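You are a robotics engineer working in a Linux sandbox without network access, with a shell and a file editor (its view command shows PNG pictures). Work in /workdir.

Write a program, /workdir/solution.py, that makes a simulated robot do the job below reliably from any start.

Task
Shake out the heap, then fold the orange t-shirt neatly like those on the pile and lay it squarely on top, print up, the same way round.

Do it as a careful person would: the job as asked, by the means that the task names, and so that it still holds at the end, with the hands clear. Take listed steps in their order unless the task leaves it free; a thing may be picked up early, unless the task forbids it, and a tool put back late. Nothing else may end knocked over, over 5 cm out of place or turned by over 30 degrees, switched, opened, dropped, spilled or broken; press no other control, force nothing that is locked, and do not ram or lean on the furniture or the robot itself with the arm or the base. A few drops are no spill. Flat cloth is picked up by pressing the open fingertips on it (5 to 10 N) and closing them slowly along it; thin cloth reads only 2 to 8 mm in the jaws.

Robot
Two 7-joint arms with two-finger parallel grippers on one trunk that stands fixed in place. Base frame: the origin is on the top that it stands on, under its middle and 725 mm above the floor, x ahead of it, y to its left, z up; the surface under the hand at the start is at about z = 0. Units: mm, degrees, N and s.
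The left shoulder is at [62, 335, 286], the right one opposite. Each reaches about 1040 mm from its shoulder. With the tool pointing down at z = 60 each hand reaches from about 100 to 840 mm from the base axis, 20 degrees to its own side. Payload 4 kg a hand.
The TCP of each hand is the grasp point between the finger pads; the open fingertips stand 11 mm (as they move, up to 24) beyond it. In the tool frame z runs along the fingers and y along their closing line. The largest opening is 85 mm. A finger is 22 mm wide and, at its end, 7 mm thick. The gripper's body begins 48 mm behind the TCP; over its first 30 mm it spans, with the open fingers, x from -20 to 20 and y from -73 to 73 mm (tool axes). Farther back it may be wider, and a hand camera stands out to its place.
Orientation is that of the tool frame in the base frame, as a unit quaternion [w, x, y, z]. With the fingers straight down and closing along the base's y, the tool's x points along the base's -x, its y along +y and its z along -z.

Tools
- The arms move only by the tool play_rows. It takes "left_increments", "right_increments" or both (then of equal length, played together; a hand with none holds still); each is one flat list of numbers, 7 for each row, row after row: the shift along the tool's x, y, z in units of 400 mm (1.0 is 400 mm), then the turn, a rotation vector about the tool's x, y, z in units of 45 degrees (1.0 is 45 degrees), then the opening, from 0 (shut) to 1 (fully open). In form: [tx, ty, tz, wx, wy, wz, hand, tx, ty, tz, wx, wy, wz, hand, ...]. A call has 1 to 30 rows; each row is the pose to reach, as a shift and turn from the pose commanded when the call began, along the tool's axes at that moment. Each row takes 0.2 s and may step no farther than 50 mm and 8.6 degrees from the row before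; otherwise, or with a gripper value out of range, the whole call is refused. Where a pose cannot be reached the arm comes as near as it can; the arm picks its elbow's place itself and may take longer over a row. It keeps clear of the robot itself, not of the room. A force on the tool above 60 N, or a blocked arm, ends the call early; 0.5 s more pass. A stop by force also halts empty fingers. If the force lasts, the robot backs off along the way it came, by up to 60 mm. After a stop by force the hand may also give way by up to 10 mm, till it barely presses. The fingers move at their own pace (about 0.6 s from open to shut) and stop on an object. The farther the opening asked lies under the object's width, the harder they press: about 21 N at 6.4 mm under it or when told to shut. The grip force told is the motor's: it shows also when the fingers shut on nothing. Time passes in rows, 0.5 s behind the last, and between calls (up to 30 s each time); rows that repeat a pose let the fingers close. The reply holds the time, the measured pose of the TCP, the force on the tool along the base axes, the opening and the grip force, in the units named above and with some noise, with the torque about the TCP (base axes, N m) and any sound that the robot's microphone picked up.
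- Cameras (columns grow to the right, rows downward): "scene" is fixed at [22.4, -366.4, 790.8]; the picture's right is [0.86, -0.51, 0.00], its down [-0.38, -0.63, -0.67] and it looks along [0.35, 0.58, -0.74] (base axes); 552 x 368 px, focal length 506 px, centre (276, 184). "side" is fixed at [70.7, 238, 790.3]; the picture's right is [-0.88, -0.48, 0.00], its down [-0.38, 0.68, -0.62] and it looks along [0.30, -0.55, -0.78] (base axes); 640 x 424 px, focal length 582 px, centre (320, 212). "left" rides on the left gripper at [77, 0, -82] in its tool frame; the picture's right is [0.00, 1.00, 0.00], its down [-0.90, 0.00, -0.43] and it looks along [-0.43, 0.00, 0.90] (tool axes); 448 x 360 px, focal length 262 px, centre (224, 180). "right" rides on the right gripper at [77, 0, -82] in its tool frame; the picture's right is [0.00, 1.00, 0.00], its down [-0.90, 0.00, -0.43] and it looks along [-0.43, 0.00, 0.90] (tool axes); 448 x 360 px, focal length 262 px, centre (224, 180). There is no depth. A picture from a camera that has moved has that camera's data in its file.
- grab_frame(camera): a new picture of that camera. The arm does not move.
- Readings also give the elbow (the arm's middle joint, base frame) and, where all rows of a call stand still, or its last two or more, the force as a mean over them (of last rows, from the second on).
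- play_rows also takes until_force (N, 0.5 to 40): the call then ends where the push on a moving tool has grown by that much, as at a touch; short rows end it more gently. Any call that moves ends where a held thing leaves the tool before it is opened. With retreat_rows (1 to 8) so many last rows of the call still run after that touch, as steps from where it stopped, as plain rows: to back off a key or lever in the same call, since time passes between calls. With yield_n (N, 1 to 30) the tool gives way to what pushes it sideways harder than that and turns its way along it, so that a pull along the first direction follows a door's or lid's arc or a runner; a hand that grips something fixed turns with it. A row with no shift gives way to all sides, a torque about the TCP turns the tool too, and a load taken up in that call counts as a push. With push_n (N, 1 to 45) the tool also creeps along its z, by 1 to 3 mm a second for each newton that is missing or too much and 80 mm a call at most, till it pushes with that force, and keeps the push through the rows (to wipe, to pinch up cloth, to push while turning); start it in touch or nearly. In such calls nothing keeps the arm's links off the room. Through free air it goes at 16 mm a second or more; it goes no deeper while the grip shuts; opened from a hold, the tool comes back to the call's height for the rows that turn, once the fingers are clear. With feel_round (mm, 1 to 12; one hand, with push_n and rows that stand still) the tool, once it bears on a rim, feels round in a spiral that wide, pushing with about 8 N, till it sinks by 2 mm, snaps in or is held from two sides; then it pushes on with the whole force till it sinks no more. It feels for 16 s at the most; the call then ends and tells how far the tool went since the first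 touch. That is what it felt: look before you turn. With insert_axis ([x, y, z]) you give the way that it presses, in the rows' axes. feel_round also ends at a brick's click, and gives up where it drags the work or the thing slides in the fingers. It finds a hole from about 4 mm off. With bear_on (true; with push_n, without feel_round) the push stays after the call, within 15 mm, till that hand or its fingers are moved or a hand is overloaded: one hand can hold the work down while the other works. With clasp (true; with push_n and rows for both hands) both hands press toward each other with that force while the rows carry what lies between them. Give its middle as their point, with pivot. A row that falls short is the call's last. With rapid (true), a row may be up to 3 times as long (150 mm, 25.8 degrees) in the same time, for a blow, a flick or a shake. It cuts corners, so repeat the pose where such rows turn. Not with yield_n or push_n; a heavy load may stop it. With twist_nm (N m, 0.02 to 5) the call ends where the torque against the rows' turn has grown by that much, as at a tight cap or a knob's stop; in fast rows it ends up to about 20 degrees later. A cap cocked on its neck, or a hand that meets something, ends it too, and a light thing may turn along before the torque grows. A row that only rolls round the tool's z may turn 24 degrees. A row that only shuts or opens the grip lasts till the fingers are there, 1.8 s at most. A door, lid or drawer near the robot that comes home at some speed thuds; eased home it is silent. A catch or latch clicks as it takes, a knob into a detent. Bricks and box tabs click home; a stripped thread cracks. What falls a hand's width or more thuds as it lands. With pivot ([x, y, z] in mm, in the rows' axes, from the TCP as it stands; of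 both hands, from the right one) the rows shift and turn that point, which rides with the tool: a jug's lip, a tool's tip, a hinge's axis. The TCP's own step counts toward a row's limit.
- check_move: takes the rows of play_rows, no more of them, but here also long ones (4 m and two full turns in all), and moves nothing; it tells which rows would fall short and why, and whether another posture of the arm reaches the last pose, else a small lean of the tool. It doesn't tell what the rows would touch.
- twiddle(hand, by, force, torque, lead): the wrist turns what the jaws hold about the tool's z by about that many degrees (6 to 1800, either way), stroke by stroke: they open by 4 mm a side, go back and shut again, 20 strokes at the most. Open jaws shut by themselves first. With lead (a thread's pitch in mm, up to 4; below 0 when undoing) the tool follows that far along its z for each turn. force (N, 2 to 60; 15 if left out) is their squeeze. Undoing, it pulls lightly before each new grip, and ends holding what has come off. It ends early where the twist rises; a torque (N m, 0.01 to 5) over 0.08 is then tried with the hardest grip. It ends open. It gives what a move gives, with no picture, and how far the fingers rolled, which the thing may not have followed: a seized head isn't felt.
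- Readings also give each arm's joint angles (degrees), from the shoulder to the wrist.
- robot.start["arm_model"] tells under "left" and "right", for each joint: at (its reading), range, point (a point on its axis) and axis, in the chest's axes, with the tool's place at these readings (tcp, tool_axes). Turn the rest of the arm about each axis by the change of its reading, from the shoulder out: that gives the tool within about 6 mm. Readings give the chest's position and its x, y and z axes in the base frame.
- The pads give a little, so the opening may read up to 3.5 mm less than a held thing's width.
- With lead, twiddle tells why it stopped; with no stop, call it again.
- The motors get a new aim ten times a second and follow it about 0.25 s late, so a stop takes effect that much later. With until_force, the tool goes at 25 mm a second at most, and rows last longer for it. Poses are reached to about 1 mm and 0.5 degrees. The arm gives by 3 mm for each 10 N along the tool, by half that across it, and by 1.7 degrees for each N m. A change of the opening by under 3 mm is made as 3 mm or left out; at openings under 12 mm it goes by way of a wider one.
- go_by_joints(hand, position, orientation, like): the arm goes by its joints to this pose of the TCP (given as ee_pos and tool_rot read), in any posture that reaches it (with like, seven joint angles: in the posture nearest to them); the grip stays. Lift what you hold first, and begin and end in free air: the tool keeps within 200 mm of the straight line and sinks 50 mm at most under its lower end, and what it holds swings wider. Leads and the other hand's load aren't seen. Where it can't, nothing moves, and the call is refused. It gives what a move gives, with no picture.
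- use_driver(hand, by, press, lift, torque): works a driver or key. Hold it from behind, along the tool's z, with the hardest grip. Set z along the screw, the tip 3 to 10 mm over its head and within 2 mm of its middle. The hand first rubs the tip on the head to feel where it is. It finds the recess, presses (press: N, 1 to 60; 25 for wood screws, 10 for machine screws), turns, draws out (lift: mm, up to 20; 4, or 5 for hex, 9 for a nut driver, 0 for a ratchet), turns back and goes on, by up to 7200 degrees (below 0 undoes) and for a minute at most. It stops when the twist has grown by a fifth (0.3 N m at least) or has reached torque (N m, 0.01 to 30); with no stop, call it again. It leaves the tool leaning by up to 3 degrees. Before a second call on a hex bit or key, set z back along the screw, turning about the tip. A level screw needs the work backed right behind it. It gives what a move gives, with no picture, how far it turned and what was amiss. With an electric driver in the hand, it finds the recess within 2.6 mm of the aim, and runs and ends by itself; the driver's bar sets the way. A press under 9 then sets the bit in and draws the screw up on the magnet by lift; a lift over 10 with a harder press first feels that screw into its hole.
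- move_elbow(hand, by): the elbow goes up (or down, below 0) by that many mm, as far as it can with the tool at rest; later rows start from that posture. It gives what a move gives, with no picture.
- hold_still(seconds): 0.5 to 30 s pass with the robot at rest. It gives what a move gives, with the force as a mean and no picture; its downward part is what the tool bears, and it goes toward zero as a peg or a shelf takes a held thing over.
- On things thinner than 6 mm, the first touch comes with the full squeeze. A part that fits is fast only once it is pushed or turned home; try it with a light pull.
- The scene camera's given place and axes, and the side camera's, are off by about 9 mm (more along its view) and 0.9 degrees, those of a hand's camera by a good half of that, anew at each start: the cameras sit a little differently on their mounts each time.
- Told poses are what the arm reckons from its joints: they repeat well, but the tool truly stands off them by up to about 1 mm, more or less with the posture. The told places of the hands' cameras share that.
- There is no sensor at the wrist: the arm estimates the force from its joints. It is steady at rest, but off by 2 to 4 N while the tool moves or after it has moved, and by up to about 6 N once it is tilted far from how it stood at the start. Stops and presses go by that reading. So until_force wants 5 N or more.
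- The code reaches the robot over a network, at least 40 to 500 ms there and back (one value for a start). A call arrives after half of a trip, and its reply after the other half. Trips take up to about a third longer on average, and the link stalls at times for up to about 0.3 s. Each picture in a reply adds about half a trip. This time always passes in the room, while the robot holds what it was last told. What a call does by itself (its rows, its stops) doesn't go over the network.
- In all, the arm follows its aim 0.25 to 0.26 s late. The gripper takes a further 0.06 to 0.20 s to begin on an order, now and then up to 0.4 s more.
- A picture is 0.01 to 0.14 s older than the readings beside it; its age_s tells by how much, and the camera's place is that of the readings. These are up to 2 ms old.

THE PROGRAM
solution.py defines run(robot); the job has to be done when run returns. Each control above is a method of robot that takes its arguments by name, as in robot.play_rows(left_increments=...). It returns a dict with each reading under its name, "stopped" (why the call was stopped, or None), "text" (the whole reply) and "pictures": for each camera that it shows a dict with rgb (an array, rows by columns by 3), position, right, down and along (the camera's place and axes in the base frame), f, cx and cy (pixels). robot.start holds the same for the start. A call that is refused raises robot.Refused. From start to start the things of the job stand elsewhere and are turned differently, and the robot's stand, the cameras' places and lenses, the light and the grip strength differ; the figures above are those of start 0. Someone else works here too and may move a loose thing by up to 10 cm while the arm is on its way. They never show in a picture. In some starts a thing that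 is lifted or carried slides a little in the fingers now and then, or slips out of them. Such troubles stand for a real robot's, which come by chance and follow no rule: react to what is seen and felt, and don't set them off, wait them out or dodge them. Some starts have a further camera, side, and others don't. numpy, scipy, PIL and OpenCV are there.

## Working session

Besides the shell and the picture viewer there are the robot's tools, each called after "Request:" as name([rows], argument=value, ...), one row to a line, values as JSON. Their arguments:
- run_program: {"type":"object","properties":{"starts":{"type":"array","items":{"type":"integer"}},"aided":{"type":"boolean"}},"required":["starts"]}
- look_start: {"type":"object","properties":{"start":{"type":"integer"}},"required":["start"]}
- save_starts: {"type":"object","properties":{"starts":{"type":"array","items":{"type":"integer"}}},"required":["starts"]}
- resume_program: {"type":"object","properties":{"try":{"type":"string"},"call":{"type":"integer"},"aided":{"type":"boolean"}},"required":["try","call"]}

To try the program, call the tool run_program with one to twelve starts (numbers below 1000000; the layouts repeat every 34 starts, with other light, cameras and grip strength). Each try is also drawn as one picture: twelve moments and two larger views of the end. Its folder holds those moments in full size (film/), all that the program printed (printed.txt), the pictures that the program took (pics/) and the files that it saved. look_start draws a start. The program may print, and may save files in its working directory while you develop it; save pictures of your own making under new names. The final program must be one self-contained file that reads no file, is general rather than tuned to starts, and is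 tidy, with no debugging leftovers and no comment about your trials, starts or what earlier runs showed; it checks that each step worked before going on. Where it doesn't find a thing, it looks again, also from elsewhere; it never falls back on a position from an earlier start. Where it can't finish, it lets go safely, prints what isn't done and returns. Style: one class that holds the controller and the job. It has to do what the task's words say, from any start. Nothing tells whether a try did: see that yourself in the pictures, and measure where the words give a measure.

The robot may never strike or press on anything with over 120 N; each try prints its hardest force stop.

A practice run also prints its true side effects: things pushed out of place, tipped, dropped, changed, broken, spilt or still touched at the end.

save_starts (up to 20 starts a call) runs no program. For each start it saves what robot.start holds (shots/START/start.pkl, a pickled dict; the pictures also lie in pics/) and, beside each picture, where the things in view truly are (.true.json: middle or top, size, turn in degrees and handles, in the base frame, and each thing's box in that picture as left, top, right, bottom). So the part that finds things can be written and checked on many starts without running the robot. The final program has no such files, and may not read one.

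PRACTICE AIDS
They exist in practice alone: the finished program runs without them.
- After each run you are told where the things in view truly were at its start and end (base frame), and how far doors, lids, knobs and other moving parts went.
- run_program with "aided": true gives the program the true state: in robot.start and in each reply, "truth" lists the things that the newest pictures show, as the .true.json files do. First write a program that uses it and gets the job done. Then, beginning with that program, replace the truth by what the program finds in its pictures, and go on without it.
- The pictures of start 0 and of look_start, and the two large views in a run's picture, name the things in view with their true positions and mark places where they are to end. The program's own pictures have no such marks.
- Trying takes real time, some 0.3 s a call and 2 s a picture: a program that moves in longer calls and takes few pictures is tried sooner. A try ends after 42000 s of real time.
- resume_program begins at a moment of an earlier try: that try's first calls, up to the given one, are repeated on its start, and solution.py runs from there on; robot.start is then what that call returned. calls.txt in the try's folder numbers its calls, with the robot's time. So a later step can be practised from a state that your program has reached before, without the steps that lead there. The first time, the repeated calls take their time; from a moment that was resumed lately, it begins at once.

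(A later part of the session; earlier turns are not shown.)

```bash
cd /workdir; sed -n 800,1160p dev/main.py
```

```text
        if not flip:
            rows = [(top - 70 - DIP, length + 10, 1), (top - 55 - DIP, length - 25, 1), (top - 50, length - 20 - DIP, 1)] + rows
        paths = []
        for edge, side in zip(edges, (1, -1) if flip else (-1, 1)):
            x = side * norm(edges[0] - edges[1]) / 2
            pick = self.laid_out(hem, [self.edge_grip(edge, inset, EDGE_TIP), (edge[0], edge[1] + 50, 130, 0, 0.4)])
            paths.append(self.joined(pick, self.laid_out(frame, [(x, y, z, turn, stage) for y, z, stage in rows])))
        return paths

    def fold_path(self, start, end, inset, tip, landing, steps):
        """An edge of the cloth is carried in an arc from one place to another."""
        line = ((start + end) / 2, bearing(end - start))
        reach, u = norm(end - start) / 2 - inset, np.linspace(0, 1, steps + 1)[1:]
        along = reach * (u - 0.5 - np.cos(np.pi * u) / 2) + OVERSHOOT * u
        height = 6 + (landing - 6) * u + FOLD_LIFT * reach * over(np.sin(np.pi * u)) ** 0.8
        grip = self.edge_grip(local(line, start), inset, tip)
        return self.laid_out(line, [grip] + [(0, y, z, 0, 2 * t) for y, z, t in zip(along, height, u)])

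    def carry_paths(self, end, corners, length, inset, level):
        """The folded shirt is lifted by the corners of its fold, turned over and laid on the pile, its collar first."""
        hang, top = length - corners[:, 1].mean() - inset / 2, length + CARRY_DRAG
        goal = (world(self.pile, (0, -length / 2)), end[1] + wrap(self.pile[1] + 180 - end[1]))
        pivot = self.shoulder[self.carrier(self.pile[0])][:2]
        a, b = world(end, (0, 0.8 * hang)) - pivot, world(goal, (0, -top)) - pivot
        frames = [(pivot + (norm(a) + t * (norm(b) - norm(a))) * unit(bearing(a) + t * wrap(bearing(b) - bearing(a))),
                   end[1] + t * (goal[1] - end[1])) for t in (0, 0.25, 0.5, 0.75)]
        paths = []
        for corner, side in zip(corners, (-1, 1)):
            x, last = corner[0] + side * CARRY_TAUT, corner[1] + inset / 2
            pick = self.laid_out(end, [self.edge_grip(corner, inset, CARRY_TIP), (x, 0.3 * hang, 0.5 * hang, 0, 0.25)])
            swing = [self.laid_out(frame, [(x, 0, hang + level + 30, 0, 0.6 + 0.1 * k)]) for k, frame in enumerate(frames)]
            lay = self.laid_out(goal, [(x, -y, z + level, 0, stage) for y, z, stage in (
                (top, hang + 15, 1), (top - 10, hang - 8, 1), (top - 0.45 * (top - last), 0.6 * hang, 1.4),
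                (last + 0.17 * hang, 0.28 * hang, 1.85), (last, CARRY_LANDING, 2))])
            paths.append(np.concatenate([pick, *swing, lay]))
        return paths

    # ---- where to fold

    def pattern(self):
        """Points round the flat shirt, in its own frame."""
        half = np.concatenate([np.linspace(a, b, 8, endpoint=False) for a, b in zip(PATTERN, PATTERN[1:])]) * self.pile_size
        return np.r_[half, half * [-1, 1]]

    def side_line(self, frame, side):
        """The frame whose x axis is a side fold, heading for the shirt's middle."""
        ends = np.array([(side * HEM_WIDTH / 2, 0), (side * SHOULDER_WIDTH / 2, 1.8)]) * self.pile_size
        return world(frame, ends[0]), frame[1] + bearing(ends[1] - ends[0]) + 90 * (side - 1)

    def relay_cost(self, hem, frame, flip=False, edges=None):
        edges = np.array([(-0.74, 0), (0.74, 0)]) * self.pile_size if edges is None else edges
        return dear(self.share(self.relay_paths(hem, edges, INSET, frame, flip), HANGING, True)[1])

    def folding_costs(self, frame):
        """Step by step, what it costs the arms to lay a shirt on this frame, to fold it and to stack it."""
        (hem, _), (sleeve, level), (_, length) = PATTERN[[1, 4, -1]] * self.pile_size
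        width, crease = HEM_WIDTH * self.pile_size[0], length - self.pile_size[1]
        grips = np.array([(-1, 0), (1, 0)]) * (width / 2 - 10)
        paths = self.carry_paths((world(frame, (0, crease)), frame[1]), grips, self.pile_size[1], CARRY_INSET, self.pile_top + 5)
        yield dear(self.share(paths, CARRYING, True)[1])
        folds = [[((side * x, y), (side * (width - x), y)) for x, y in ((hem, 25), (sleeve, level))] for side in (-1, 1)]
        for moves in folds + [zip(grips, grips + [0, 2 * crease])]:
            yield dear(self.share([self.fold_path(*world(frame, move), INSET, 5, 15, 2) for move in moves], FOLDING, True)[1])
        yield self.relay_cost(frame, frame)

    def laying_outline(self):
        """The room that the shirt takes while it is laid flat."""
        outline = self.pattern()
        return np.r_[outline, outline[outline[:, 1] > 1.6 * self.pile_size[1]] + [0, HEM_DRAG / 2]]

    def choose_place(self, headings, outline, costs):
        """The frame on which this outline has room and the arms' costs (a generator for a frame) are least."""
        middle = outline.mean(0)

        def crowding(centres, heading):
            points = centres[:, None] + world((0, heading), outline - middle)
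            room = np.minimum(lookup(self.space, points).min(1), -local(self.wall, points)[..., 1].max(1) - 20)
            return dear(over(12 - room) * 0.7) + 0.12 * over(45 - room) + 0.01 * norm(centres - [400, -40])

        def frame_at(centre, heading):
            return centre - world((0, heading), middle), heading

        def attempt(centre, heading):
            limit = tried[min(3, len(tried) - 1)][0] if len(tried) > 3 else np.inf
            total = crowding(centre[None], heading)[0]
            steps = costs(frame_at(centre, heading))
            while total < limit:
                cost = next(steps, None)
                if cost is None:
                    tried.append((total, centre, heading))
                    tried.sort(key=lambda item: item[0])
                    return
                total += cost

        centres = np.array(list(product(range(160, 660, 15), range(-450, 400, 15))), float)
        seeds, tried = [], []
        for heading in headings:
            prior = crowding(centres, heading)
            for _ in range(3):
                k = prior.argmin()
                seeds.append((prior[k], centres[k], heading))
                prior[norm(centres - centres[k]) < 70] = np.inf
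        seeds.sort(key=lambda seed: seed[0])
        for k in range(len(seeds) + 160):
            if k < len(seeds):
                attempt(*seeds[k][1:])
            else:
                _, centre, heading = tried[self.random.integers(4) if k % 2 else 0]
                attempt(centre + self.random.normal(0, 16, 2), heading + self.random.normal(0, 7))
            if tried[0][0] < 3 + 0.06 * k:
                break
        return frame_at(*tried[0][1:])

    # ---- handling the cloth

    def edge_is_there(self, hand, edge, inward, slack):
        chart = flatten(self.picture(hand), 6)
        inner, outer = (edge + inward * depth + np.array(list(product((-3, 0, 3), repeat=2))) for depth in (18, -slack))
        bare = (lookup(chart, inner) == MAT) | (lookup(chart, inner) == WOOD) & ~lookup(self.mat, inner)
        covered = np.isin(lookup(chart, outer), (CLOTH, WOOD)) & lookup(self.mat, outer)
        return bare.mean() < 0.5 and covered.mean() < 0.5

    def nip(self, edges, slide):
        """Presses the fingertips on the cloth and shuts them; if the hand slides, its inner finger stays in place."""
        shut, rows = np.array([0, 0, 0, 0, 0.2, 0.4, 0.6, 0.8, 1, 1, 1]), {}
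        for hand, (_, inward) in edges.items():
            rows[hand] = np.tile(self.pose(hand), (len(shut), 1))
            rows[hand][:, :2] += shut[:, None] * inward * (self.opening[hand] / 2 if slide else 4)
            rows[hand][:, 6] *= (1 - shut) * (self.opening[hand] * (1 - shut) > 12)
        return self.play(rows, push_n=PRESS)

    def nip_deeper(self, plan, edges, flip):
        """Pinches again with both fingertips on the cloth, and fits the rest of the plan to the deeper hold."""
        ways = {}
        for hand, (_, inward) in edges.items():
            way, here = plan[hand], self.pose(hand)
            down = np.r_[here[:2], way[2, 2:4], way[2, 4:6] - (way[2, 4:6] @ inward) * inward, 36]
            ways[hand] = [drawn_back(here, 25), drawn_back(down, 25), drawn_back(down, 25), drawn_back(down, 8), down]
            closing = attitude(way[2:])[:, :2, 1]
            closing *= np.sign(closing[0] @ inward) * (-1 if flip else 1)
            way[2:, :2] += 18 * np.linspace(0, 1.2, len(closing)).clip(0, 1)[:, None] * closing
        return self.move(ways) and self.nip(edges, False)

    def pinch(self, plan, want, edges, check, slack=28, slide=True, flip=True):
        """Pinches the cloth at these edges (hand -> point, way in); tells whether all hands hold it, else they let go."""
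        if want > CLEARANCE + 5:
            raise RuntimeError("the cloth lies out of the arms' reach")
        self.travel(plan)
        arrived = self.move({hand: plan[hand][1:2] for hand in edges})
        if arrived and (not check or all(self.edge_is_there(hand, *edges[hand], slack) for hand in edges)):
            if self.move({hand: [drawn_back(plan[hand][2], by) for by in (22, 8, 0)] for hand in edges}) and self.nip(edges, slide):
                missed = {hand: edge for hand, edge in edges.items() if self.now[hand + "_grip_width"] < 1.35}
                if (not missed or self.nip_deeper(plan, missed, flip)) and self.holds(edges):
                    return True
        self.let_go(edges)
        return False

    def let_go(self, hands):
        """Opens the fingers and draws the hands back and up."""
        ways = {}
        for hand in hands:
            here = np.r_[self.pose(hand)[:6], max(self.opening[hand], AJAR)]
            ways[hand] = [here, drawn_back(here, 40), drawn_back(here, 40) + RAISED]
        self.move(ways)

    def lay(self, ways, step=34):
        """Carries the cloth along these ways and lets it go; tells whether it stayed in the fingers."""
        for _ in range(3):
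            if self.move(ways, step):
                break
            left = min(norm(way[:, :3] - self.pose(hand)[:3]).argmin() for hand, way in ways.items())
            ways = {hand: way[min(left + 1, len(way) - 1):] for hand, way in ways.items()}
        held = self.holds(ways)
        self.let_go(ways)
        return held

    def shake(self, heading):
        swing = np.r_[45 * unit(heading), 20, 0, 0, 0, 0]
        beats = np.array([0, 1, 1, -1, -1, 1, 1, -1, -1, 0])[:, None]
        self.play({hand: self.pose(hand) + beats * swing for hand in HANDS}, rapid=True)

    # ---- the job

    def shake_out(self, place, attempt, frame=None):
        """Lifts the cloth by its sleeves (if it has no frame, its farthest tips), shakes it and lays it out."""
        rim = cv2.convexHull(self.cloth.astype(np.float32))[:, 0].astype(float)
        if frame is None:
            ends = rim[list(np.unravel_index(norm(rim[:, None] - rim).argmax(), (len(rim),) * 2))]
        else:
            ends = rim[(local(frame, rim) @ [[-1, 1], [0.1, 0.1]]).argmax(0)]
        ends = ends[np.argsort(local(self.wall, ends)[:, 0])]
        line = unit(bearing(ends[0] - ends[1]))
        tips = []
        for end, outward in zip(ends, (line, -line)):
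            tip = self.cloth[((self.cloth - end) @ outward > -30) & (norm(self.cloth - end) < 55)].mean(0)
            tips.append(tip + outward * ((end - tip) @ outward))
        tips, inset, hang = np.array(tips), CUFF_INSET + 5 * (attempt % 3), 285 if frame is None else 335

        def costs(frame):
            yield dear(self.share(self.shake_paths(tips, inset, hang, frame), HANGING, True)[1])
            yield min(self.relay_cost(frame, place), self.relay_cost(frame, frame) + 15)

        outline = self.pattern()[self.pattern()[:, 1] < 1.3 * self.pile_size[1]]
        outline[outline[:, 1] == 0, 1] -= CUFF_DRAG / 2
        frame = self.choose_place(range(105, 256, 15), outline, costs)
        _, want, plan, hands = self.share(self.shake_paths(tips, inset, hang, frame), HANGING)
        if not self.pinch(plan, want, dict(zip(hands, zip(tips, (-line, line)))), attempt < 3, slack=60, slide=False):
            self.see_shirt(self.cloth, 10)
            return False
        self.move({hand: way[3:5] for hand, way in plan.items()})
        self.move({hand: way[5:6] for hand, way in plan.items()}, step=12, until_force=7)
        held = self.holds(HANDS)
        for hand, way in plan.items():
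            way[6:, :2] += self.pose(hand)[:2] - way[5, :2]
        self.shake(frame[1])
        self.lay({hand: way[6:-2] for hand, way in plan.items()})
        for hand in HANDS:
            if not self.squint[hand].any():
                self.calibrate(hand, world(frame, outline).mean(0))
        self.see_shirt(world(frame, outline))
        return held

    def relay(self, hem, half, place, attempt):
        """Lifts the shirt by its hem and lays it flat on its front; tells whether it could be brought to this place."""
        x, y = local(hem, self.cloth).T
        edges = np.array([(at, y[np.abs(x - at) < 11].min()) for at in (22 - half, half - 22)])
        inset, flip, frame = INSET + 2 + 4 * (attempt % 3), self.print_up, place

        def costs(stop):
            yield self.relay_cost(hem, stop, flip, edges)
            yield self.relay_cost(stop, place)

        if min(self.relay_cost(hem, place, flip, edges) for _ in range(3)) > dear(18):
            frame = self.choose_place(range(0, 360, 15), self.laying_outline(), costs)
        _, want, plan, hands = self.share(self.relay_paths(hem, edges, inset, frame, flip), HANGING)
        if not self.pinch(plan, want, {hand: (world(hem, edge), unit(hem[1])) for hand, edge in zip(hands, edges)}, attempt < 5, flip=flip):
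            self.see_shirt(self.cloth)
            return False
        self.lay({hand: way[3:-2] for hand, way in plan.items()})
        self.see_shirt(world(frame, self.pattern()))
        return frame is place

    def spread(self):
        """Shakes the shirt out and lays it flat on its front; gives its frame and length."""
        place = self.choose_place(self.pile[1] + np.arange(105, 256, 15), self.laying_outline(), self.folding_costs)
        self.see_shirt(self.cloth, 10)
        shaken = laid = False
        for attempt in range(9):
            hem = self.find_hem() if shaken else None
            if hem is None:
                shaken, laid = self.shake_out(place, attempt) or shaken, False
                continue
            frame, length = self.align(hem[0])
            if laid and not self.print_up and self.collar_shows(frame, length):
                if self.lies_flat(frame, length, 3 * attempt):
                    return frame, length
                self.shake_out(place, attempt, frame)
                laid = False
            else:
                laid = self.relay(*hem, place, attempt)
        raise RuntimeError("the shirt doesn't come to lie flat")

    def overhang(self, line, bands):
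        """In each band along a fold line, the farthest edge (x, y) of the cloth that is still behind it."""
        x, y = local(line, self.cloth).T
        edges = []
        for low, high in np.sort(bands):
            band = (x > low) & (x < high)
            if band.any() and y[band].min() < -30:
                edges.append((x[band & (y < y[band].min() + 8)].mean(), y[band].min()))
        return edges

    def turn_over(self, choices, inset, tip, landing, attempt):
        """Carries edges of the cloth over by the first choice of moves (start, end) that is within reach."""
        best = (np.inf,)
        for moves in choices:
            paths = [self.fold_path(start, end, inset + 3 * attempt, tip, landing, 6) for start, end in moves]
            best = min(best, (*self.share(paths, FOLDING)[1:], moves, paths), key=lambda item: item[0])
            if best[0] < 10:
                break
        want, plan, hands, moves, paths = best
        edges = {hand: (move[0], unit(path[0, 3])) for hand, move, path in zip(hands, moves, paths)}
        if self.pinch(plan, want, edges, attempt < 2, slack=40):
            self.lay({hand: plan[hand][3:-2] for hand in hands})
        self.see_shirt(self.cloth, 0.6 * landing)

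    def fold_side(self, frame, length, side):
        """Folds one side in, held at the hem and the sleeve, till nothing is left beyond the fold."""
        line = self.side_line(frame, side)
        bands = [side * np.array([(low, low + 22), (0.55 * length, high * length)]) for low, high in ((14, 0.9), (14, 0.72), (40, 0.66))]
        for attempt in range(4):
            if not self.overhang(line, bands[0]):
                return
            choices = [[world(line, [(x, y), (x, -y)]) for x, y in self.overhang(line, band)] for band in bands]
            self.turn_over(filter(None, choices), INSET, EDGE_TIP, 10, attempt)
        if self.overhang(line, bands[0]):
            raise RuntimeError("a fold doesn't stay")

    def fold_up(self, frame, rest):
        """Folds the lower end of the shirt up, so that this length is left."""
        for attempt in range(4):
            y = local(frame, self.cloth)[:, 1]
            if np.ptp(y) < rest + 50:
                return
            corners = self.corners(frame)
            ends = np.c_[corners[:, 0] - corners[:, 0].mean(), 2 * (y.max() - rest - 12) - corners[:, 1]]
            self.turn_over([list(zip(world(frame, corners), world(frame, ends)))], HALF_INSET, HALF_TIP, 20, attempt)
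        raise RuntimeError("the last fold doesn't stay")

    def stack(self, frame):
        """Lays the folded shirt on the pile."""
        self.study_pile(self.pile[0])
        level = self.feel_pile()
        for attempt in range(3):
            x, y = local(frame, self.cloth).T
            end = (world(frame, (np.percentile(x, (3, 97)).mean(), np.percentile(y, 1))), frame[1])
            corners = self.corners(end, 8 + CARRY_IN)
            paths = self.carry_paths(end, corners, np.ptp(np.percentile(y, (1, 99.8))), CARRY_INSET + 4 * attempt, level)
            _, want, plan, hands = self.share(paths, CARRYING)
            edges = {hand: (world(end, corner), unit(end[1])) for hand, corner in zip(hands, corners)}
            if self.pinch(plan, want, edges, attempt < 2, slack=50):
                if not self.lay({hand: plan[hand][3:-2] for hand in hands}):
                    raise RuntimeError("the folded shirt slipped out of the fingers")
                return
            self.see_shirt(self.cloth, 12)
            self.study_pile(self.pile[0])
        raise RuntimeError("the folded shirt can't be picked up")

    def inspect(self):
        """Checks that the shirt lies print up within the pile's edges."""
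        picture, = self.look_at({self.carrier(self.pile[0]): np.r_[self.pile[0], self.pile_top]}, 380)
        seen = self.printed_patch(picture, self.pile_top + 20, self.pile[0])
        if seen is None or np.percentile(self.off_pile(seen[0]), 99.8) > 25:
            raise RuntimeError("the shirt doesn't lie squarely on the pile")

    def work(self):
        self.survey()
        frame, length = self.spread()
        for side in (-1, 1):
            self.fold_side(frame, length, side)
        frame, length = self.align(frame)
        if ROLL:
            self.fold_up(frame, length - 100)
        self.fold_up(frame, self.pile_size[1] + LONGER)
        self.stack(frame)
        self.inspect()

    def run(self):
        try:
            self.work()
        except (RuntimeError, self.robot.Refused) as trouble:
            print("Not done: the shirt isn't neatly on the pile, because", trouble)
            shut = [hand for hand in HANDS if self.opening[hand] < AJAR]
            if shut:
                self.let_go(shut)


def run(robot):
    ShirtFolder(robot).run()
```

```bash
cd /workdir; cat dev/wrap.py; ls runs/015_start16; cat dev/variants.py
```

```text
# ======== DEV
import os, time, traceback, sys, pickle
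STATE = 'opening wall space mat sill things pile pile_size pile_top pile_print cloth print_up squint'.split()
VARIANTS = {}; RESUME = None
exec(open('/workdir/dev/variants.py').read())
def run(robot):
    mock = hasattr(type(robot), 'mock')
    st = robot.mock if mock else int(os.getcwd().split('start')[1].split('_')[0])
    out = sys.stdout if mock else open('log.txt', 'w'); t0 = time.time()
    globals().update(VARIANTS.get(st, {})); globals().update(VARIANTS.get('all', {}))
    resumed = not mock and robot.start['time'] > 1
    if resumed: robot.start.setdefault('arm_model', pickle.load(open(f'/workdir/shots/{st}/start.pkl', 'rb'))['arm_model'])
    job = ShirtFolder(robot); truth = {}; calls = []
    class Spy:
        Refused = robot.Refused
        def __getattr__(self, name):
            def call(**k):
                r = getattr(robot, name)(**k); calls.append((name, k, {a: b for a, b in r.items() if a not in ('pictures', 'arm_model')})); return r
            return call
    if not mock: job.robot = Spy()
    def say(*a): print(f"[{time.time()-t0:4.0f} {job.now['time']:5.1f}]", *a, file=out, flush=True)
    say(st, VARIANTS.get(st))
    def R(x):
        if isinstance(x, dict): return {k: R(v) for k, v in x.items()}
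        if isinstance(x, (tuple, list)): return [R(v) for v in x]
        if isinstance(x, np.ndarray): return np.round(x).astype(int).tolist() if x.size < 12 else '..'
        return round(float(x)) if isinstance(x, (float, np.floating)) else x
    def spy(name, show):
        f = getattr(job, name)
        def g(*a, **k):
            r = f(*a, **k); s = show(r, *a, **k)
            if s is not None: say(name, s)
            return r
        setattr(job, name, g)
    grab = robot.grab_frame; shots = []; squints = []
    def picture(hand):
        r = grab(camera=hand); shots.append(hand)
        for t in r.get('truth') or []:
            if t['name'] == 'orange t-shirt' or t['name'].startswith('folded') and t['centre'][2] > 28: truth[t['name'][0]] = t
        p = r['pictures'][hand]; squints.append(job.squint[hand].tolist())
        return dict(p, cx=p['cx'] + job.squint[hand][0], cy=p['cy'] + job.squint[hand][1])
    job.picture = picture
    W = lambda: [job.now[h + '_grip_width'] for h in HANDS]
    def T():
        t = truth.get('o'); return '' if t is None else f"T own{R([c[:2] for c in t['own_corners']])} neck{R(t['neck'])} open{t['lies_open']} top{t['top_z']}"
    def note(r, rows, **k):
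        l = [x[:150] for x in job.now['text'].split('\n') if 'stopped' in x or 'reach' in x or 'leant' in x or 'sound' in x.lower() or 'thud' in x]
        return l or None
    spy('play', note)
    spy('swing', lambda r, h, q: (h, r, R(np.abs(job.joints(h) - q).max())))
    spy('route', lambda r, e, d: None if len(r) < 3 and job.route_margin(r) > 16 else ([''.join(h[0] for h in l) for l in r], R(job.route_margin(r))))
    spy('study_pile', lambda r, n: (R(job.pile), R(job.pile_size), R(job.pile_top), 'T', 'f' in truth and (truth['f']['centre'], truth['f']['yaw'] + 90)))
    spy('survey', lambda r: ('wall', R(job.wall[0] @ unit(job.wall[1])), R(job.wall[1])))
    spy('choose_place', lambda r, hd, o, c: (R(world(r, o.mean(0))), R(r[1]), 'room', R(lookup(job.space, world(r, o)).min()), R(list(c(r))), 'n', 0))
    def tilt(p, e): return f'l{p[4:6] @ e:.0f}p{abs(p[4:6] @ left_of(e)):.0f}'
    def shut():
        c = [c for c in calls[-2:] if 'push_n' in c[1]]
        return [(c[0][2][h + '_grip_width'], round(c[0][2][h + '_ee_pos'][2])) for h in HANDS] if c else None
    spy('pinch', lambda r, plan, want, edges, *a, **k: (r, 'want', R(want), shut(), {h[0]: (R(e[0]), tilt(plan[h][2], e[1]), R(norm(plan[h][-3, 4:6]))) for h, e in edges.items()}, len(calls)))
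    spy('feel_pile', lambda r: (R(r), job.now['text'].count('stopped')))
    spy('nip_deeper', lambda r, plan, edges, flip: (list(edges), r, W()))
    spy('corners', lambda r, *a: R(r))
    spy('calibrate', lambda r, h, m: (h, np.round(job.squint[h], 1).tolist()))
    spy('collar_shows', lambda r, *a: None if r else 'no')
    spy('edge_is_there', lambda r, *a: None if r else a[0] + ' NO')
    spy('shake', lambda r, h: (W(), 'span', R(norm(job.pose('left')[:3] - job.pose('right')[:3]))))
    spy('lay', lambda r, *a, **k: None if r else 'LOST')
    def seen(r, *a):
        np.save(f'cloth{len(shots)}.npy', job.cloth.astype('f4')) if not mock else None
        if not mock: pickle.dump({k: v for k, v in vars(job).items() if k in STATE}, open(f'state{len(calls)}.pkl', 'wb'))
        return f"#{len(shots)} c{len(calls)} area {len(job.cloth) * CELL ** 2 / 1000:.0f} print {job.print_up} " + T()
    spy('see_shirt', seen)
    spy('find_hem', lambda r: str(R(r)))
    spy('align', lambda r, f: R(r))
    spy('lies_flat', lambda r, *a: r)
    spy('fold_side', lambda r, *a: 'done')
    def charted(r, p):
        if not mock or os.environ.get('CHART'): cv2.imwrite(f'space{st}.png', np.clip(128 + job.space * 2, 0, 255).astype('u1')[::-1, ::-1])
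    spy('chart_table', charted)
    def film(tag):
        for cam in ('scene', 'side'):
            try: cv2.imwrite(f'shot_{tag}_{cam}.png', grab(camera=cam)['pictures'][cam]['rgb'][..., ::-1])
            except Exception: pass
    job.film = film
    extra(job, say, spy, truth, R, T)
    if resumed:
        vars(job).update(pickle.load(open('/workdir/runs/' + RESUME['state'], 'rb'))); job.work = lambda: RESUME['go'](job)
    try:
        job.run()
    except Exception:
        say(traceback.format_exc()[-900:]); print('crash')
    if not mock: pickle.dump(squints, open('squints.pkl', 'wb')); pickle.dump(calls, open('calls.pkl', 'wb'))
    say('end', T(), truth.get('o', {}).get('corners'))
calls.pkl
calls.txt
cloth14.npy
cloth20.npy
cloth24.npy
cloth28.npy
cloth32.npy
cloth6.npy
film
film.png
log.txt
pics
printed.txt
solution.py
space16.png
squints.pkl
state28.pkl
state39.pkl
state54.pkl
state65.pkl
state73.pkl
state9.pkl
def extra(job, say, spy, truth, R, T):
    if hasattr(type(job.robot), 'mock'):
        from why import why
        p = job.pinch
        def pinch(plan, want, *a, **k):
            if want > 6: say('why', why(job, plan))
            return p(plan, want, *a, **k)
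        job.pinch = pinch
if os.environ.get('V'): VARIANTS['all'] = eval('dict(' + os.environ['V'] + ')')
VARIANTS.update({
 16: dict(HEM_WIDTH=.93, SHOULDER_WIDTH=.86),
 18: dict(HEM_WIDTH=.85, SHOULDER_WIDTH=.92),
 20: dict(HEM_WIDTH=.87, SHOULDER_WIDTH=.87),
 24: dict(ROLL=True, HEM_WIDTH=1.03, SHOULDER_WIDTH=.86),
 25: dict(ROLL=True, HEM_WIDTH=1.0, SHOULDER_WIDTH=.88, CARRY_DRAG=25),
 28: dict(CARRY_DRAG=20),
 29: dict(LONGER=12),
 8: dict(CARRY_TAUT=10, CARRY_IN=0),
 12: dict(HEM_WIDTH=.87, SHOULDER_WIDTH=.87, CARRY_DRAG=70),
 33: dict(CARRY_TIP=16, CARRY_INSET=38),
})
```

```bash
cd /workdir; for s in 16 2 25; do echo "== $s"; cut -c1-230 runs/015_start$s/log.txt; cat runs/015_start$s/printed.txt; done
```

```text
== 16
[   0   0.0] 16 {'HEM_WIDTH': 0.93, 'SHOULDER_WIDTH': 0.86}
[  24   6.5] swing ('left', True, 2)
[  30   8.1] swing ('right', True, 0)
[  53  13.1] swing ('left', True, 1)
[  63  15.3] study_pile ([[379, -428], 50], [187, 226], 37, 'T', ([382.0, -428.0, 37.0], 51.0))
[  64  15.3] survey ('wall', 547, 45)
[ 123  15.3] choose_place ([208, 13], 165, 'room', 5, [0, 0, 0, 0, 0], 'n', 0)
[ 224  47.1] swing ('left', True, 1)
[ 232  49.0] swing ('right', True, 2)
[ 235  49.0] see_shirt #6 c9 area 29 print False T own[[338, -3], [387, 51], [497, 11], [303, 75]] neck[473, 91, 5] open0.21 top111.0
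[ 237  49.0] choose_place ([325, 15], 150, 'room', 46, [0, 0], 'n', 0)
[ 280  59.2] swing ('right', True, 1)
[1277  70.9] pinch (True, 'want', 0, [(8.0, 29), (5.6, 27)], {'l': ([275, 79], 'l2p0', 9), 'r': ([513, 18], 'l0p0', 14)}, 14)
[2222  83.8] shake ([3.6, 5.2], 'span', 424)
[2662  93.3] swing ('left', True, 9)
[2694 102.2] swing ('right', True, 1)
[2727 109.5] calibrate ('left', [1.4, 0.5])
[2756 117.8] swing ('left', True, 6)
[2777 122.6] swing ('right', True, 7)
[2800 128.6] calibrate ('right', [-0.7, -0.4])
[2816 132.6] swing ('right', True, 0)
[2819 132.6] see_shirt #14 c28 area 92 print False T own[[495, 105], [342, -171], [77, -90], [334, 256]] neck[295, 21, 6] open0.64 top32.0
[2819 132.6] find_hem [[[427, -32], 154], 161]
[2819 132.6] align [[[476, 11], 183], 416]
[2859 143.8] swing ('right', True, 1)
[3065 149.4] pinch (True, 'want', 0, [(4.0, 26), (2.8, 26)], {'r': ([359, -153], 'l-3p0', 21), 'l': ([487, 94], 'l-3p1', 19)}, 33)
[3728 169.0] swing ('right', True, 1)
[3736 170.8] see_shirt #20 c39 area 149 print False T own[[529, 86], [442, -215], [94, -202], [228, 245]] neck[85, 44, 2] open0.98 top25.0
[3737 170.8] find_hem [[[491, -70], 164], 163]
[3737 170.8] align [[[490, -72], 162], 432]
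[3737 170.8] lies_flat True
[3738 170.8] route (['r', 'l', 'l'], 21)
[3790 186.1] swing ('left', True, 0)
[3798 188.0] swing ('right', True, 2)
[3910 193.6] pinch (True, 'want', 0, [(1.6, 27), (4.8, 26)], {'r': ([416, -218], 'l-3p0', 30), 'l': ([104, -213], 'l-3p35', 31)}, 47)
[4038 197.5] play ['the left upper arm leant on something, up to 135 N', 'stopped in row 15 (left hand): the arm was blocked (upper arm on something outside); the commanded pose is now the measured one']
[4072 198.4] play ['the left upper arm leant on something, up to 65 N', 'stopped in row 1 (left hand): the arm was blocked (upper arm on something outside); the commanded pose is now the measured one']
[4106 199.4] play ['the left upper arm leant on something, up to 51 N', 'stopped in row 1 (left hand): the arm was blocked (upper arm on something outside); the commanded pose is now the measured one']
[4155 202.0] play ['the left upper arm leant on something, up to 13 N']
[4163 204.6] swing ('left', True, 0)
[4170 207.1] swing ('right', True, 2)
[4181 209.2] see_shirt #24 c54 area 110 print False T own[[529, 86], [482, -93], [205, 82], [228, 245]] neck[85, 45, 2] open0.73 top36.0
[4181 209.2] fold_side done
[4197 213.9] swing ('left', True, 1)
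[4238 225.4] swing ('right', True, 1)
[4361 233.1] pinch (True, 'want', 0, [(2.8, 27), (3.6, 26)], {'r': ([514, 92], 'l-3p0', 31), 'l': ([245, 252], 'l-3p12', 30)}, 60)
[4563 241.7] swing ('left', True, 2)
[4576 245.2] swing ('right', True, 1)
[4584 246.6] see_shirt #28 c65 area 73 print False T own[[487, -57], [482, -97], [204, 65], [148, -24]] neck[86, 40, 2] open0.49 top32.0
[4584 246.6] fold_side done
[4584 246.6] align [[[492, -79], 162], 437]
[4584 246.6] corners [[-72, -6], [71, 0]]
[4623 257.5] swing ('right', True, 0)
[4746 263.1] pinch (True, 'want', 5, [(6.4, 27), (2.4, 27)], {'r': ([475, -149], 'l-5p26', 27), 'l': ([514, -12], 'l-6p0', 7)}, 70)
[5085 275.5] see_shirt #32 c73 area 38 print False T own[[112, 70], [85, 26], [205, 66], [150, -23]] neck[88, 40, 2] open0.25 top38.0
[5102 281.5] swing ('left', True, 4)
[5107 283.0] swing ('right', True, 0)
[5113 284.6] study_pile ([[381, -429], 51], [187, 226], 36, 'T', ([382.0, -428.0, 37.0], 51.0))
[5128 289.2] swing ('right', True, 0)
[5144 293.6] play ["stopped in row 14 (right hand): the force on the tool changed by as much as was asked; the commanded pose now lies on the row's line, as far along as "]
[5149 294.9] feel_pile (46, 0)
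[5149 294.9] corners [[-75, 0], [74, -3]]
[5168 301.2] swing ('right', True, 1)
[5349 306.7] pinch (True, 'want', 0, [(6.0, 31), (8.0, 30)], {'r': ([263, -80], 'l-10p9', 25), 'l': ([313, 61], 'l-10p9', 22)}, 87)
[5893 325.3] swing ('left', True, 1)
[5895 325.3] end T own[[373, -320], [494, -422], [354, -371], [447, -423]] neck[452, -344, 49] open0.28 top84.0 [[249.0, -461.0, 71.0], [386.0, -554.0, 67.0], [506.0, -388.0, 61.0], [368.0, -291.0, 61.0]]
== 2
[   0   0.0] 2 None
[  13   3.1] swing ('left', True, 2)
[  47  11.0] swing ('right', True, 1)
[  76  17.6] swing ('left', True, 2)
[  89  20.8] swing ('right', True, 2)
[ 101  23.0] study_pile ([[348, -418], 49], [187, 227], 58, 'T', ([342.0, -412.0, 37.0], 48.0))
[ 102  23.0] survey ('wall', 492, 45)
[ 140  23.0] choose_place ([201, -29], 161, 'room', 2, [2, 0, 0, 0, 0], 'n', 0)
[ 256  54.8] see_shirt #6 c6 area 30 print False T own[[301, -54], [340, 8], [455, -11], [252, 15]] neck[416, 63, 5] open0.21 top111.0
[ 257  54.8] choose_place ([295, -15], 165, 'room', 52, [0, 0], 'n', 0)
[ 944  70.1] pinch (True, 'want', 0, [(4.8, 28), (4.4, 26)], {'l': ([225, 19], 'l-0p0', 15), 'r': ([483, -3], 'l-0p0', 23)}, 11)
[2054  83.8] shake ([3.6, 4.4], 'span', 417)
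[2575  99.5] swing ('right', True, 1)
[2583 101.8] swing ('left', True, 2)
[2614 108.9] calibrate ('left', [-3.3, 0.4])
[2644 117.9] swing ('left', True, 4)
[2656 121.9] swing ('right', True, 5)
[2677 127.7] calibrate ('right', [0.7, -5.9])
[2677 127.7] route (['r', 'l', 'r'], 41)
[2702 135.4] swing ('left', True, 2)
[2710 137.6] swing ('right', True, 0)
[2712 137.6] see_shirt #14 c28 area 96 print False T own[[462, 123], [374, -180], [102, -169], [216, 220]] neck[272, 3, 6] open0.65 top34.0
[2712 137.6] find_hem [[[424, -27], 166], 160]
[2712 137.6] align [[[449, 4], 185], 391]
[2755 149.5] swing ('right', True, 2)
[2908 155.1] pinch (True, 'want', 0, [(3.2, 26), (2.7, 26)], {'r': ([388, -160], 'l-3p0', 23), 'l': ([454, 107], 'l-3p0', 17)}, 33)
[3621 176.4] swing ('right', True, 1)
[3624 176.4] see_shirt #18 c38 area 148 print False T own[[536, 17], [419, -272], [90, -227], [258, 187]] neck[86, 18, 5] open0.96 top24.0
[3624 176.4] find_hem [[[477, -130], 160], 158]
[3624 176.4] align [[[478, -125], 162], 431]
[3624 176.4] lies_flat True
[3631 176.4] route (['l', 'r', 'l'], 22)
[4236 207.1] nip_deeper (['left'], True, [4.8, 2.0])
[4236 207.1] pinch (True, 'want', 0, [(4.8, 27), (2.0, 29)], {'r': ([406, -274], 'l-3p9', 30), 'l': ([123, -239], 'l-2p35', 32)}, 46)
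[4408 211.2] play ['the left upper arm leant on something, up to 53 N', 'stopped in row 12 (left hand): the arm was blocked (upper arm on something outside); the commanded pose is now the measured one']
[4493 213.0] play ['the left upper arm leant on something, up to 36 N', 'stopped in row 1 (left hand): the arm was blocked (upper arm on something outside); the commanded pose is now the measured one']
[4540 214.0] play ['the left upper arm leant on something, up to 39 N', 'stopped in row 1 (left hand): the arm was blocked (upper arm on something outside); the commanded pose is now the measured one']
[4597 215.6] play ['the left upper arm leant on something, up to 30 N', 'stopped in row 3 (left hand): the arm was blocked; the commanded pose is now the measured one']
[4646 219.4] swing ('left', True, 2)
[4664 224.4] swing ('right', True, 3)
[4669 225.2] see_shirt #22 c54 area 108 print False T own[[528, 17], [460, -135], [169, -30], [251, 177]] neck[78, 8, 2] open0.71 top42.0
[4669 225.2] fold_side done
[4704 238.1] swing ('right', True, 0)
[4814 243.8] pinch (True, 'want', 0, [(3.2, 26), (2.4, 26)], {'r': ([500, 23], 'l-3p0', 29), 'l': ([257, 190], 'l-3p7', 23)}, 60)
[5079 254.4] swing ('left', True, 15)
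[5084 256.6] swing ('right', True, 4)
[5087 256.6] see_shirt #26 c65 area 75 print False T own[[487, -107], [460, -135], [164, -43], [168, -80]] neck[78, 7, 2] open0.47 top38.0
[5087 256.6] fold_side done
[5087 256.6] align [[[484, -128], 163], 458]
[5087 256.6] corners [[-73, -3], [76, -5]]
[5118 267.1] swing ('left', True, 1)
[5124 268.9] swing ('right', True, 2)
[5270 274.5] pinch (True, 'want', 0, [(2.0, 26), (8.0, 31)], {'r': ([466, -199], 'l-6p0', 17), 'l': ([511, -56], 'l-6p4', 6)}, 71)
[5570 289.1] swing ('right', True, 1)
[5572 289.1] see_shirt #30 c76 area 19 print False T own[[59, 17], [195, 66], [155, -40], [160, -80]] neck[70, 5, 2] open0.25 top56.0
[5587 294.7] swing ('left', True, 4)
[5593 296.8] swing ('right', True, 1)
[5600 298.4] study_pile ([[347, -392], 49], [187, 226], 60, 'T', ([349.0, -390.0, 37.0], 49.0))
[5611 302.3] swing ('right', True, 5)
[5634 308.6] play ["stopped in row 24 (right hand): the force on the tool changed by as much as was asked; the commanded pose now lies on the row's line, as far along as "]
[5641 310.0] feel_pile (42, 0)
[5641 310.0] corners [[9, 13], [59, 6]]
[5702 328.2] swing ('left', True, 0)
[5708 329.9] swing ('right', True, 0)
[5716 330.9] edge_is_there left NO
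[5720 332.8] pinch (False, 'want', 0, None, {'r': ([248, -10], 'l-10p10', 11), 'l': ([269, 35], 'l-10p30', 44)}, 90)
[5740 339.6] swing ('left', True, 3)
[5745 341.2] swing ('right', True, 6)
[5747 341.2] see_shirt #36 c93 area 20 print False T own[[59, 17], [195, 66], [155, -40], [160, -80]] neck[70, 5, 2] open0.25 top56.0
[5771 348.8] swing ('right', True, 3)
[5777 350.3] study_pile ([[347, -390], 48], [189, 228], 58, 'T', ([349.0, -390.0, 37.0], 49.0))
[5777 350.3] corners [[2, 13], [56, 0]]
[5814 361.1] swing ('left', True, 0)
[5818 362.5] swing ('right', True, 0)
[6020 368.8] pinch (True, 'want', 1, [(1.5, 27), (5.3, 39)], {'r': ([249, -17], 'l-10p11', 28), 'l': ([277, 31], 'l-10p28', 43)}, 102)
[6341 379.7] route (['l', 'l', 'r'], 39)
[6375 392.5] swing ('left', True, 3)
[6376 392.5] end T own[[267, -240], [314, -207], [339, -198], [363, -298]] neck[327, -225, 51] open0.24 top87.0 [[248.0, -425.0, 65.0], [432.0, -291.0, 49.0], [365.0, -177.0, 11.0], [240.0, -264.0, 23.0]]
Not done: the shirt isn't neatly on the pile, because the shirt doesn't lie squarely on the pile
== 25
[   0   0.0] 25 {'ROLL': True, 'HEM_WIDTH': 1.0, 'SHOULDER_WIDTH': 0.88, 'CARRY_DRAG': 25}
[  10   2.7] swing ('left', True, 3)
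[  28   7.8] swing ('right', True, 7)
[  67  16.1] study_pile ([[311, -456], 66], [188, 228], 41, 'T', ([316.0, -458.0, 37.0], 67.0))
[  68  16.1] survey ('wall', 495, 45)
[ 135  16.1] choose_place ([212, -36], 168, 'room', 10, [0, 1, 0, 0, 0], 'n', 0)
[ 263  53.1] swing ('right', True, 1)
[ 269  53.1] see_shirt #6 c6 area 29 print False T own[[383, -85], [409, -17], [526, -13], [322, -26]] neck[474, 52, 5] open0.2 top111.0
[ 269  53.1] choose_place ([370, -15], 225, 'room', 51, [1, 1], 'n', 0)
[ 309  63.1] swing ('right', True, 1)
[1337  76.4] pinch (True, 'want', 0, [(8.7, 28), (4.8, 26)], {'l': ([293, -32], 'l1p0', 18), 'r': ([542, 4], 'l-0p0', 18)}, 11)
[2236  88.7] shake ([4.8, 4.8], 'span', 424)
[2675 106.0] calibrate ('left', [-2.7, 0.4])
[2707 114.3] swing ('right', True, 3)
[2734 121.7] calibrate ('right', [-3.9, -2.1])
[2752 125.3] see_shirt #14 c22 area 93 print False T own[[341, 184], [545, -58], [407, -260], [132, 38]] neck[338, -29, 6] open0.63 top35.0
[2752 125.3] find_hem [[[443, 69], 222], 161]
[2752 125.3] align [[[441, 74], 225], 289]
[2782 134.7] swing ('right', True, 1)
[2964 142.8] pinch (True, 'want', 0, [(3.6, 26), (6.8, 25)], {'r': ([531, -39], 'l-3p1', 11), 'l': ([349, 172], 'l-3p0', 16)}, 27)
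[3804 167.7] swing ('right', True, 2)
[3808 167.7] see_shirt #18 c33 area 144 print False T own[[530, 54], [464, -254], [159, -192], [230, 189]] neck[91, -20, 3] open0.94 top28.0
[3808 167.7] find_hem [[[500, -100], 168], 162]
[3808 167.7] align [[[498, -102], 167], 427]
[3808 167.7] lies_flat True
[3832 175.8] swing ('left', True, 0)
[4001 188.0] pinch (True, 'want', 0, [(5.1, 29), (2.9, 25)], {'r': ([436, -252], 'l-3p0', 30), 'l': ([136, -225], 'l-3p17', 16)}, 38)
[4232 197.4] see_shirt #22 c41 area 113 print False T own[[532, 54], [501, -139], [200, -16], [230, 189]] neck[91, -18, 2] open0.75 top28.0
[4232 197.4] fold_side done
[4259 205.2] swing ('left', True, 2)
[4381 213.6] pinch (True, 'want', 0, [(3.2, 26), (2.9, 25)], {'r': ([508, 64], 'l-3p1', 31), 'l': ([235, 200], 'l-3p8', 25)}, 46)
[4618 225.1] swing ('left', True, 21)
[4626 227.6] swing ('right', True, 5)
[4632 227.6] see_shirt #26 c51 area 78 print False T own[[507, -74], [500, -142], [198, -24], [169, -86]] neck[91, -24, 2] open0.52 top34.0
[4632 227.6] fold_side done
[4632 227.6] align [[[509, -109], 168], 438]
[4632 227.6] corners [[-80, -5], [79, -1]]
[4671 241.1] swing ('left', True, 1)
[4677 243.4] swing ('right', True, 1)
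[4841 251.0] pinch (True, 'want', 0, [(6.8, 27), (4.8, 30)], {'r': ([497, -188], 'l-6p0', 8), 'l': ([527, -31], 'l-6p1', 31)}, 57)
[5105 265.6] swing ('left', True, 27)
[5111 265.6] see_shirt #30 c62 area 58 print False T own[[334, -33], [300, -104], [200, -23], [171, -85]] neck[92, -24, 2] open0.4 top35.0
[5111 265.6] corners [[-57, 136], [80, 97]]
[5112 265.6] route (['l', 'r', 'l'], 24)
[5129 272.0] swing ('left', True, 1)
[5154 280.5] swing ('right', True, 2)
[5378 288.0] pinch (True, 'want', 0, [(6.1, 31), (2.9, 36)], {'r': ([364, -136], 'l-6p2', 14), 'l': ([431, -11], 'l-6p1', 29)}, 69)
[5699 301.1] swing ('left', True, 7)
[5707 304.1] swing ('right', True, 2)
[5717 305.7] see_shirt #34 c75 area 40 print False T own[[308, -26], [264, -110], [197, -24], [168, -86]] neck[90, -23, 2] open0.3 top55.0
[5732 311.4] swing ('right', True, 1)
[5751 317.5] swing ('left', True, 1)
[5761 319.7] study_pile ([[315, -459], 66], [189, 229], 41, 'T', ([316.0, -458.0, 37.0], 67.0))
[5780 325.8] swing ('right', True, 3)
[5800 331.6] play ["stopped in row 17 (right hand): the force on the tool changed by as much as was asked; the commanded pose now lies on the row's line, as far along as "]
[5808 333.2] feel_pile (41, 0)
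[5808 333.2] corners [[-35, 9], [74, -2]]
[5857 348.0] swing ('right', True, 2)
[6099 356.1] pinch (True, 'want', 12, [(7.2, 30), (6.8, 36)], {'r': ([304, -101], 'l-10p19', 25), 'l': ([338, 4], 'l-11p8', 33)}, 88)
[6524 371.3] play ['left hand out of reach, approached as far as the arm can: row 7 (row 7: the arm would meet the other arm; short by 33.0 mm and 5.0 degrees)', 'stopped in row 7 (left hand): the arm was blocked (arm near the oth
[6537 375.6] play ['left hand out of reach, approached as far as the arm can: row 1 (row 1: the arm would meet the other arm; short by 10.0 mm and 1.0 degrees)']
[6546 379.4] swing ('left', True, 3)
[6554 382.4] swing ('right', True, 1)
[6556 382.4] end T own[[228, -519], [367, -525], [319, -297], [315, -390]] neck[238, -318, 15] open0.31 top96.0 [[191.0, -538.0, 61.0], [355.0, -553.0, 70.0], [367.0, -302.0, 14.0], [216.0, -281.0, 9.0]]
Not done: the shirt isn't neatly on the pile, because the shirt doesn't lie squarely on the pile
```

```bash
cd /workdir; ls runs/015_start2/film runs/015_start2/pics | head -70
```

```text
runs/015_start2/film:
00_0s.png
01_23s.png
02_66s.png
03_84s.png
04_109s.png
05_135s.png
06_169s.png
07_211s.png
08_250s.png
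09_281s.png
10_346s.png
11_393s.png

runs/015_start2/pics:
000_left.json
000_left.png
000_right.json
000_right.png
000_scene.json
000_scene.png
000_side.json
000_side.png
004_left.json
004_left.png
005_right.json
005_right.png
009_right.json
009_right.png
012_right.json
012_right.png
015_left.json
015_left.png
016_right.json
016_right.png
021_left.json
021_left.png
022_right.json
022_right.png
038_left.json
038_left.png
041_left.json
041_left.png
045_right.json
045_right.png
048_right.json
048_right.png
055_left.json
055_left.png
056_right.json
056_right.png
061_right.json
061_right.png
062_left.json
062_left.png
072_left.json
072_left.png
073_right.json
073_right.png
079_right.json
079_right.png
080_left.json
080_left.png
096_left.json
096_left.png
097_right.json
097_right.png
103_right.json
103_right.png
104_left.json
```

View /workdir/runs/015_start2/film.png

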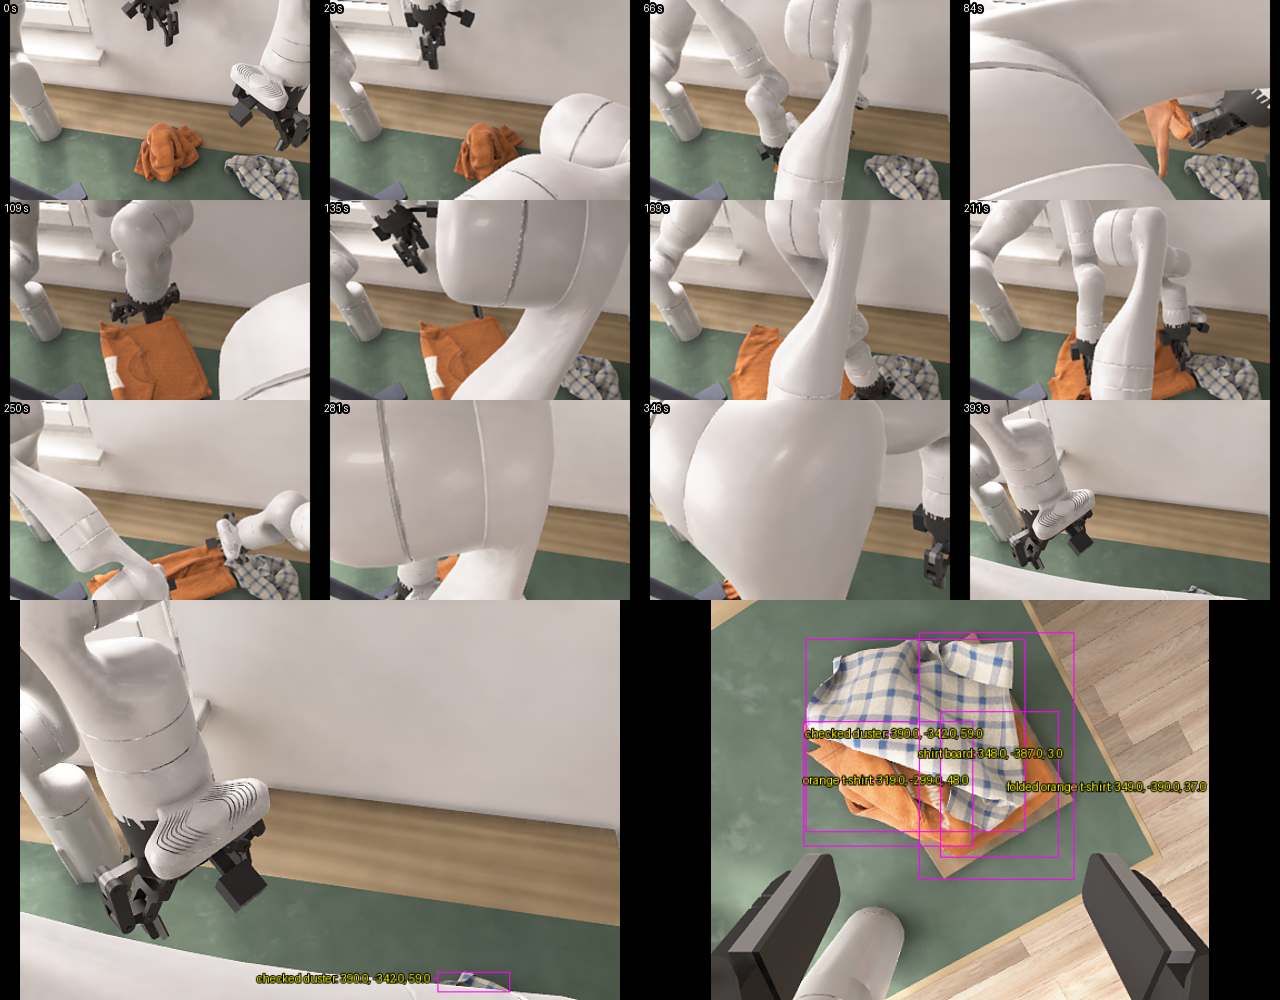

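```bash
cd /workdir; cat dev/stages.py | head -40; RES=2.0 SKIP=0 N=7 python3 dev/stages.py /tmp/st.jpg 015 2 25 11
```

```text
# stages.py out batch starts... : one row per start, a tile for every look at the shirt (turned to the shirt's frame where known)
import sys,re,glob,os,json,cv2,numpy as np
sys.path.insert(0,'/workdir/dev')
from mos import load,ortho
out,batch=sys.argv[1:3]; rows=[]; RES=float(os.environ.get('RES',2.6)); SKIP=int(os.environ.get('SKIP',1))
for st in sys.argv[3:]:
    d=f'/workdir/runs/{batch}_start{st}'; log=open(d+'/log.txt').read().split('\n')
    fs=[f for f in sorted(glob.glob(d+'/pics/*_left.png')+glob.glob(d+'/pics/*_right.png')) if not os.path.basename(f).startswith('000')]
    ims=[]
    for l in log:
        m=re.search(r'see_shirt #(\d+).*own(\[\[.*?\]\]) neck(\[.*?\])',l)
        if m:
            k=int(m[1]); c=np.load(f'{d}/cloth{k}.npy'); own=np.array(json.loads(m[2])); neck=np.array(json.loads(m[3]))[:2]
            v=own[1]-own[0]; hd=np.degrees(np.arctan2(v[1],v[0]))
            u=neck-own[:2].mean(0)
            if np.linalg.norm(u)>200: hd=last=np.degrees(np.arctan2(u[1],u[0]))
            elif ims and 'last' in dir(): hd=last
            else: hd=last=0
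            im=ortho([load(f) for f in fs[k-2:k]],(c.min(0)+c.max(0))/2,hd,520,520,RES,8); cv2.putText(im,f'{st}#{k}',(3,14),0,.45,(0,255,255),1); ims.append(im)
    ims=ims[SKIP:]
    m=[re.search(r"study_pile \(\[\[(.*?), (.*?)\], (.*?)\]",l) for l in log]; m=[x for x in m if x]
    if len(m)>1:
        im=ortho([load(fs[-1])],(float(m[-1][1]),float(m[-1][2])),float(m[-1][3]),520,520,RES,65); ims.append(im)
    rows.append(ims)
n=min(max(map(len,rows)),int(os.environ.get('N',9))); z=np.zeros_like(rows[0][0]); R=[]
for r in rows:
    for i in range(0,len(r),n): R.append(np.hstack((r[i:i+n]+[z]*n)[:n]))
cv2.imwrite(out,np.vstack(R)[...,::-1],[cv2.IMWRITE_JPEG_QUALITY,90])
```

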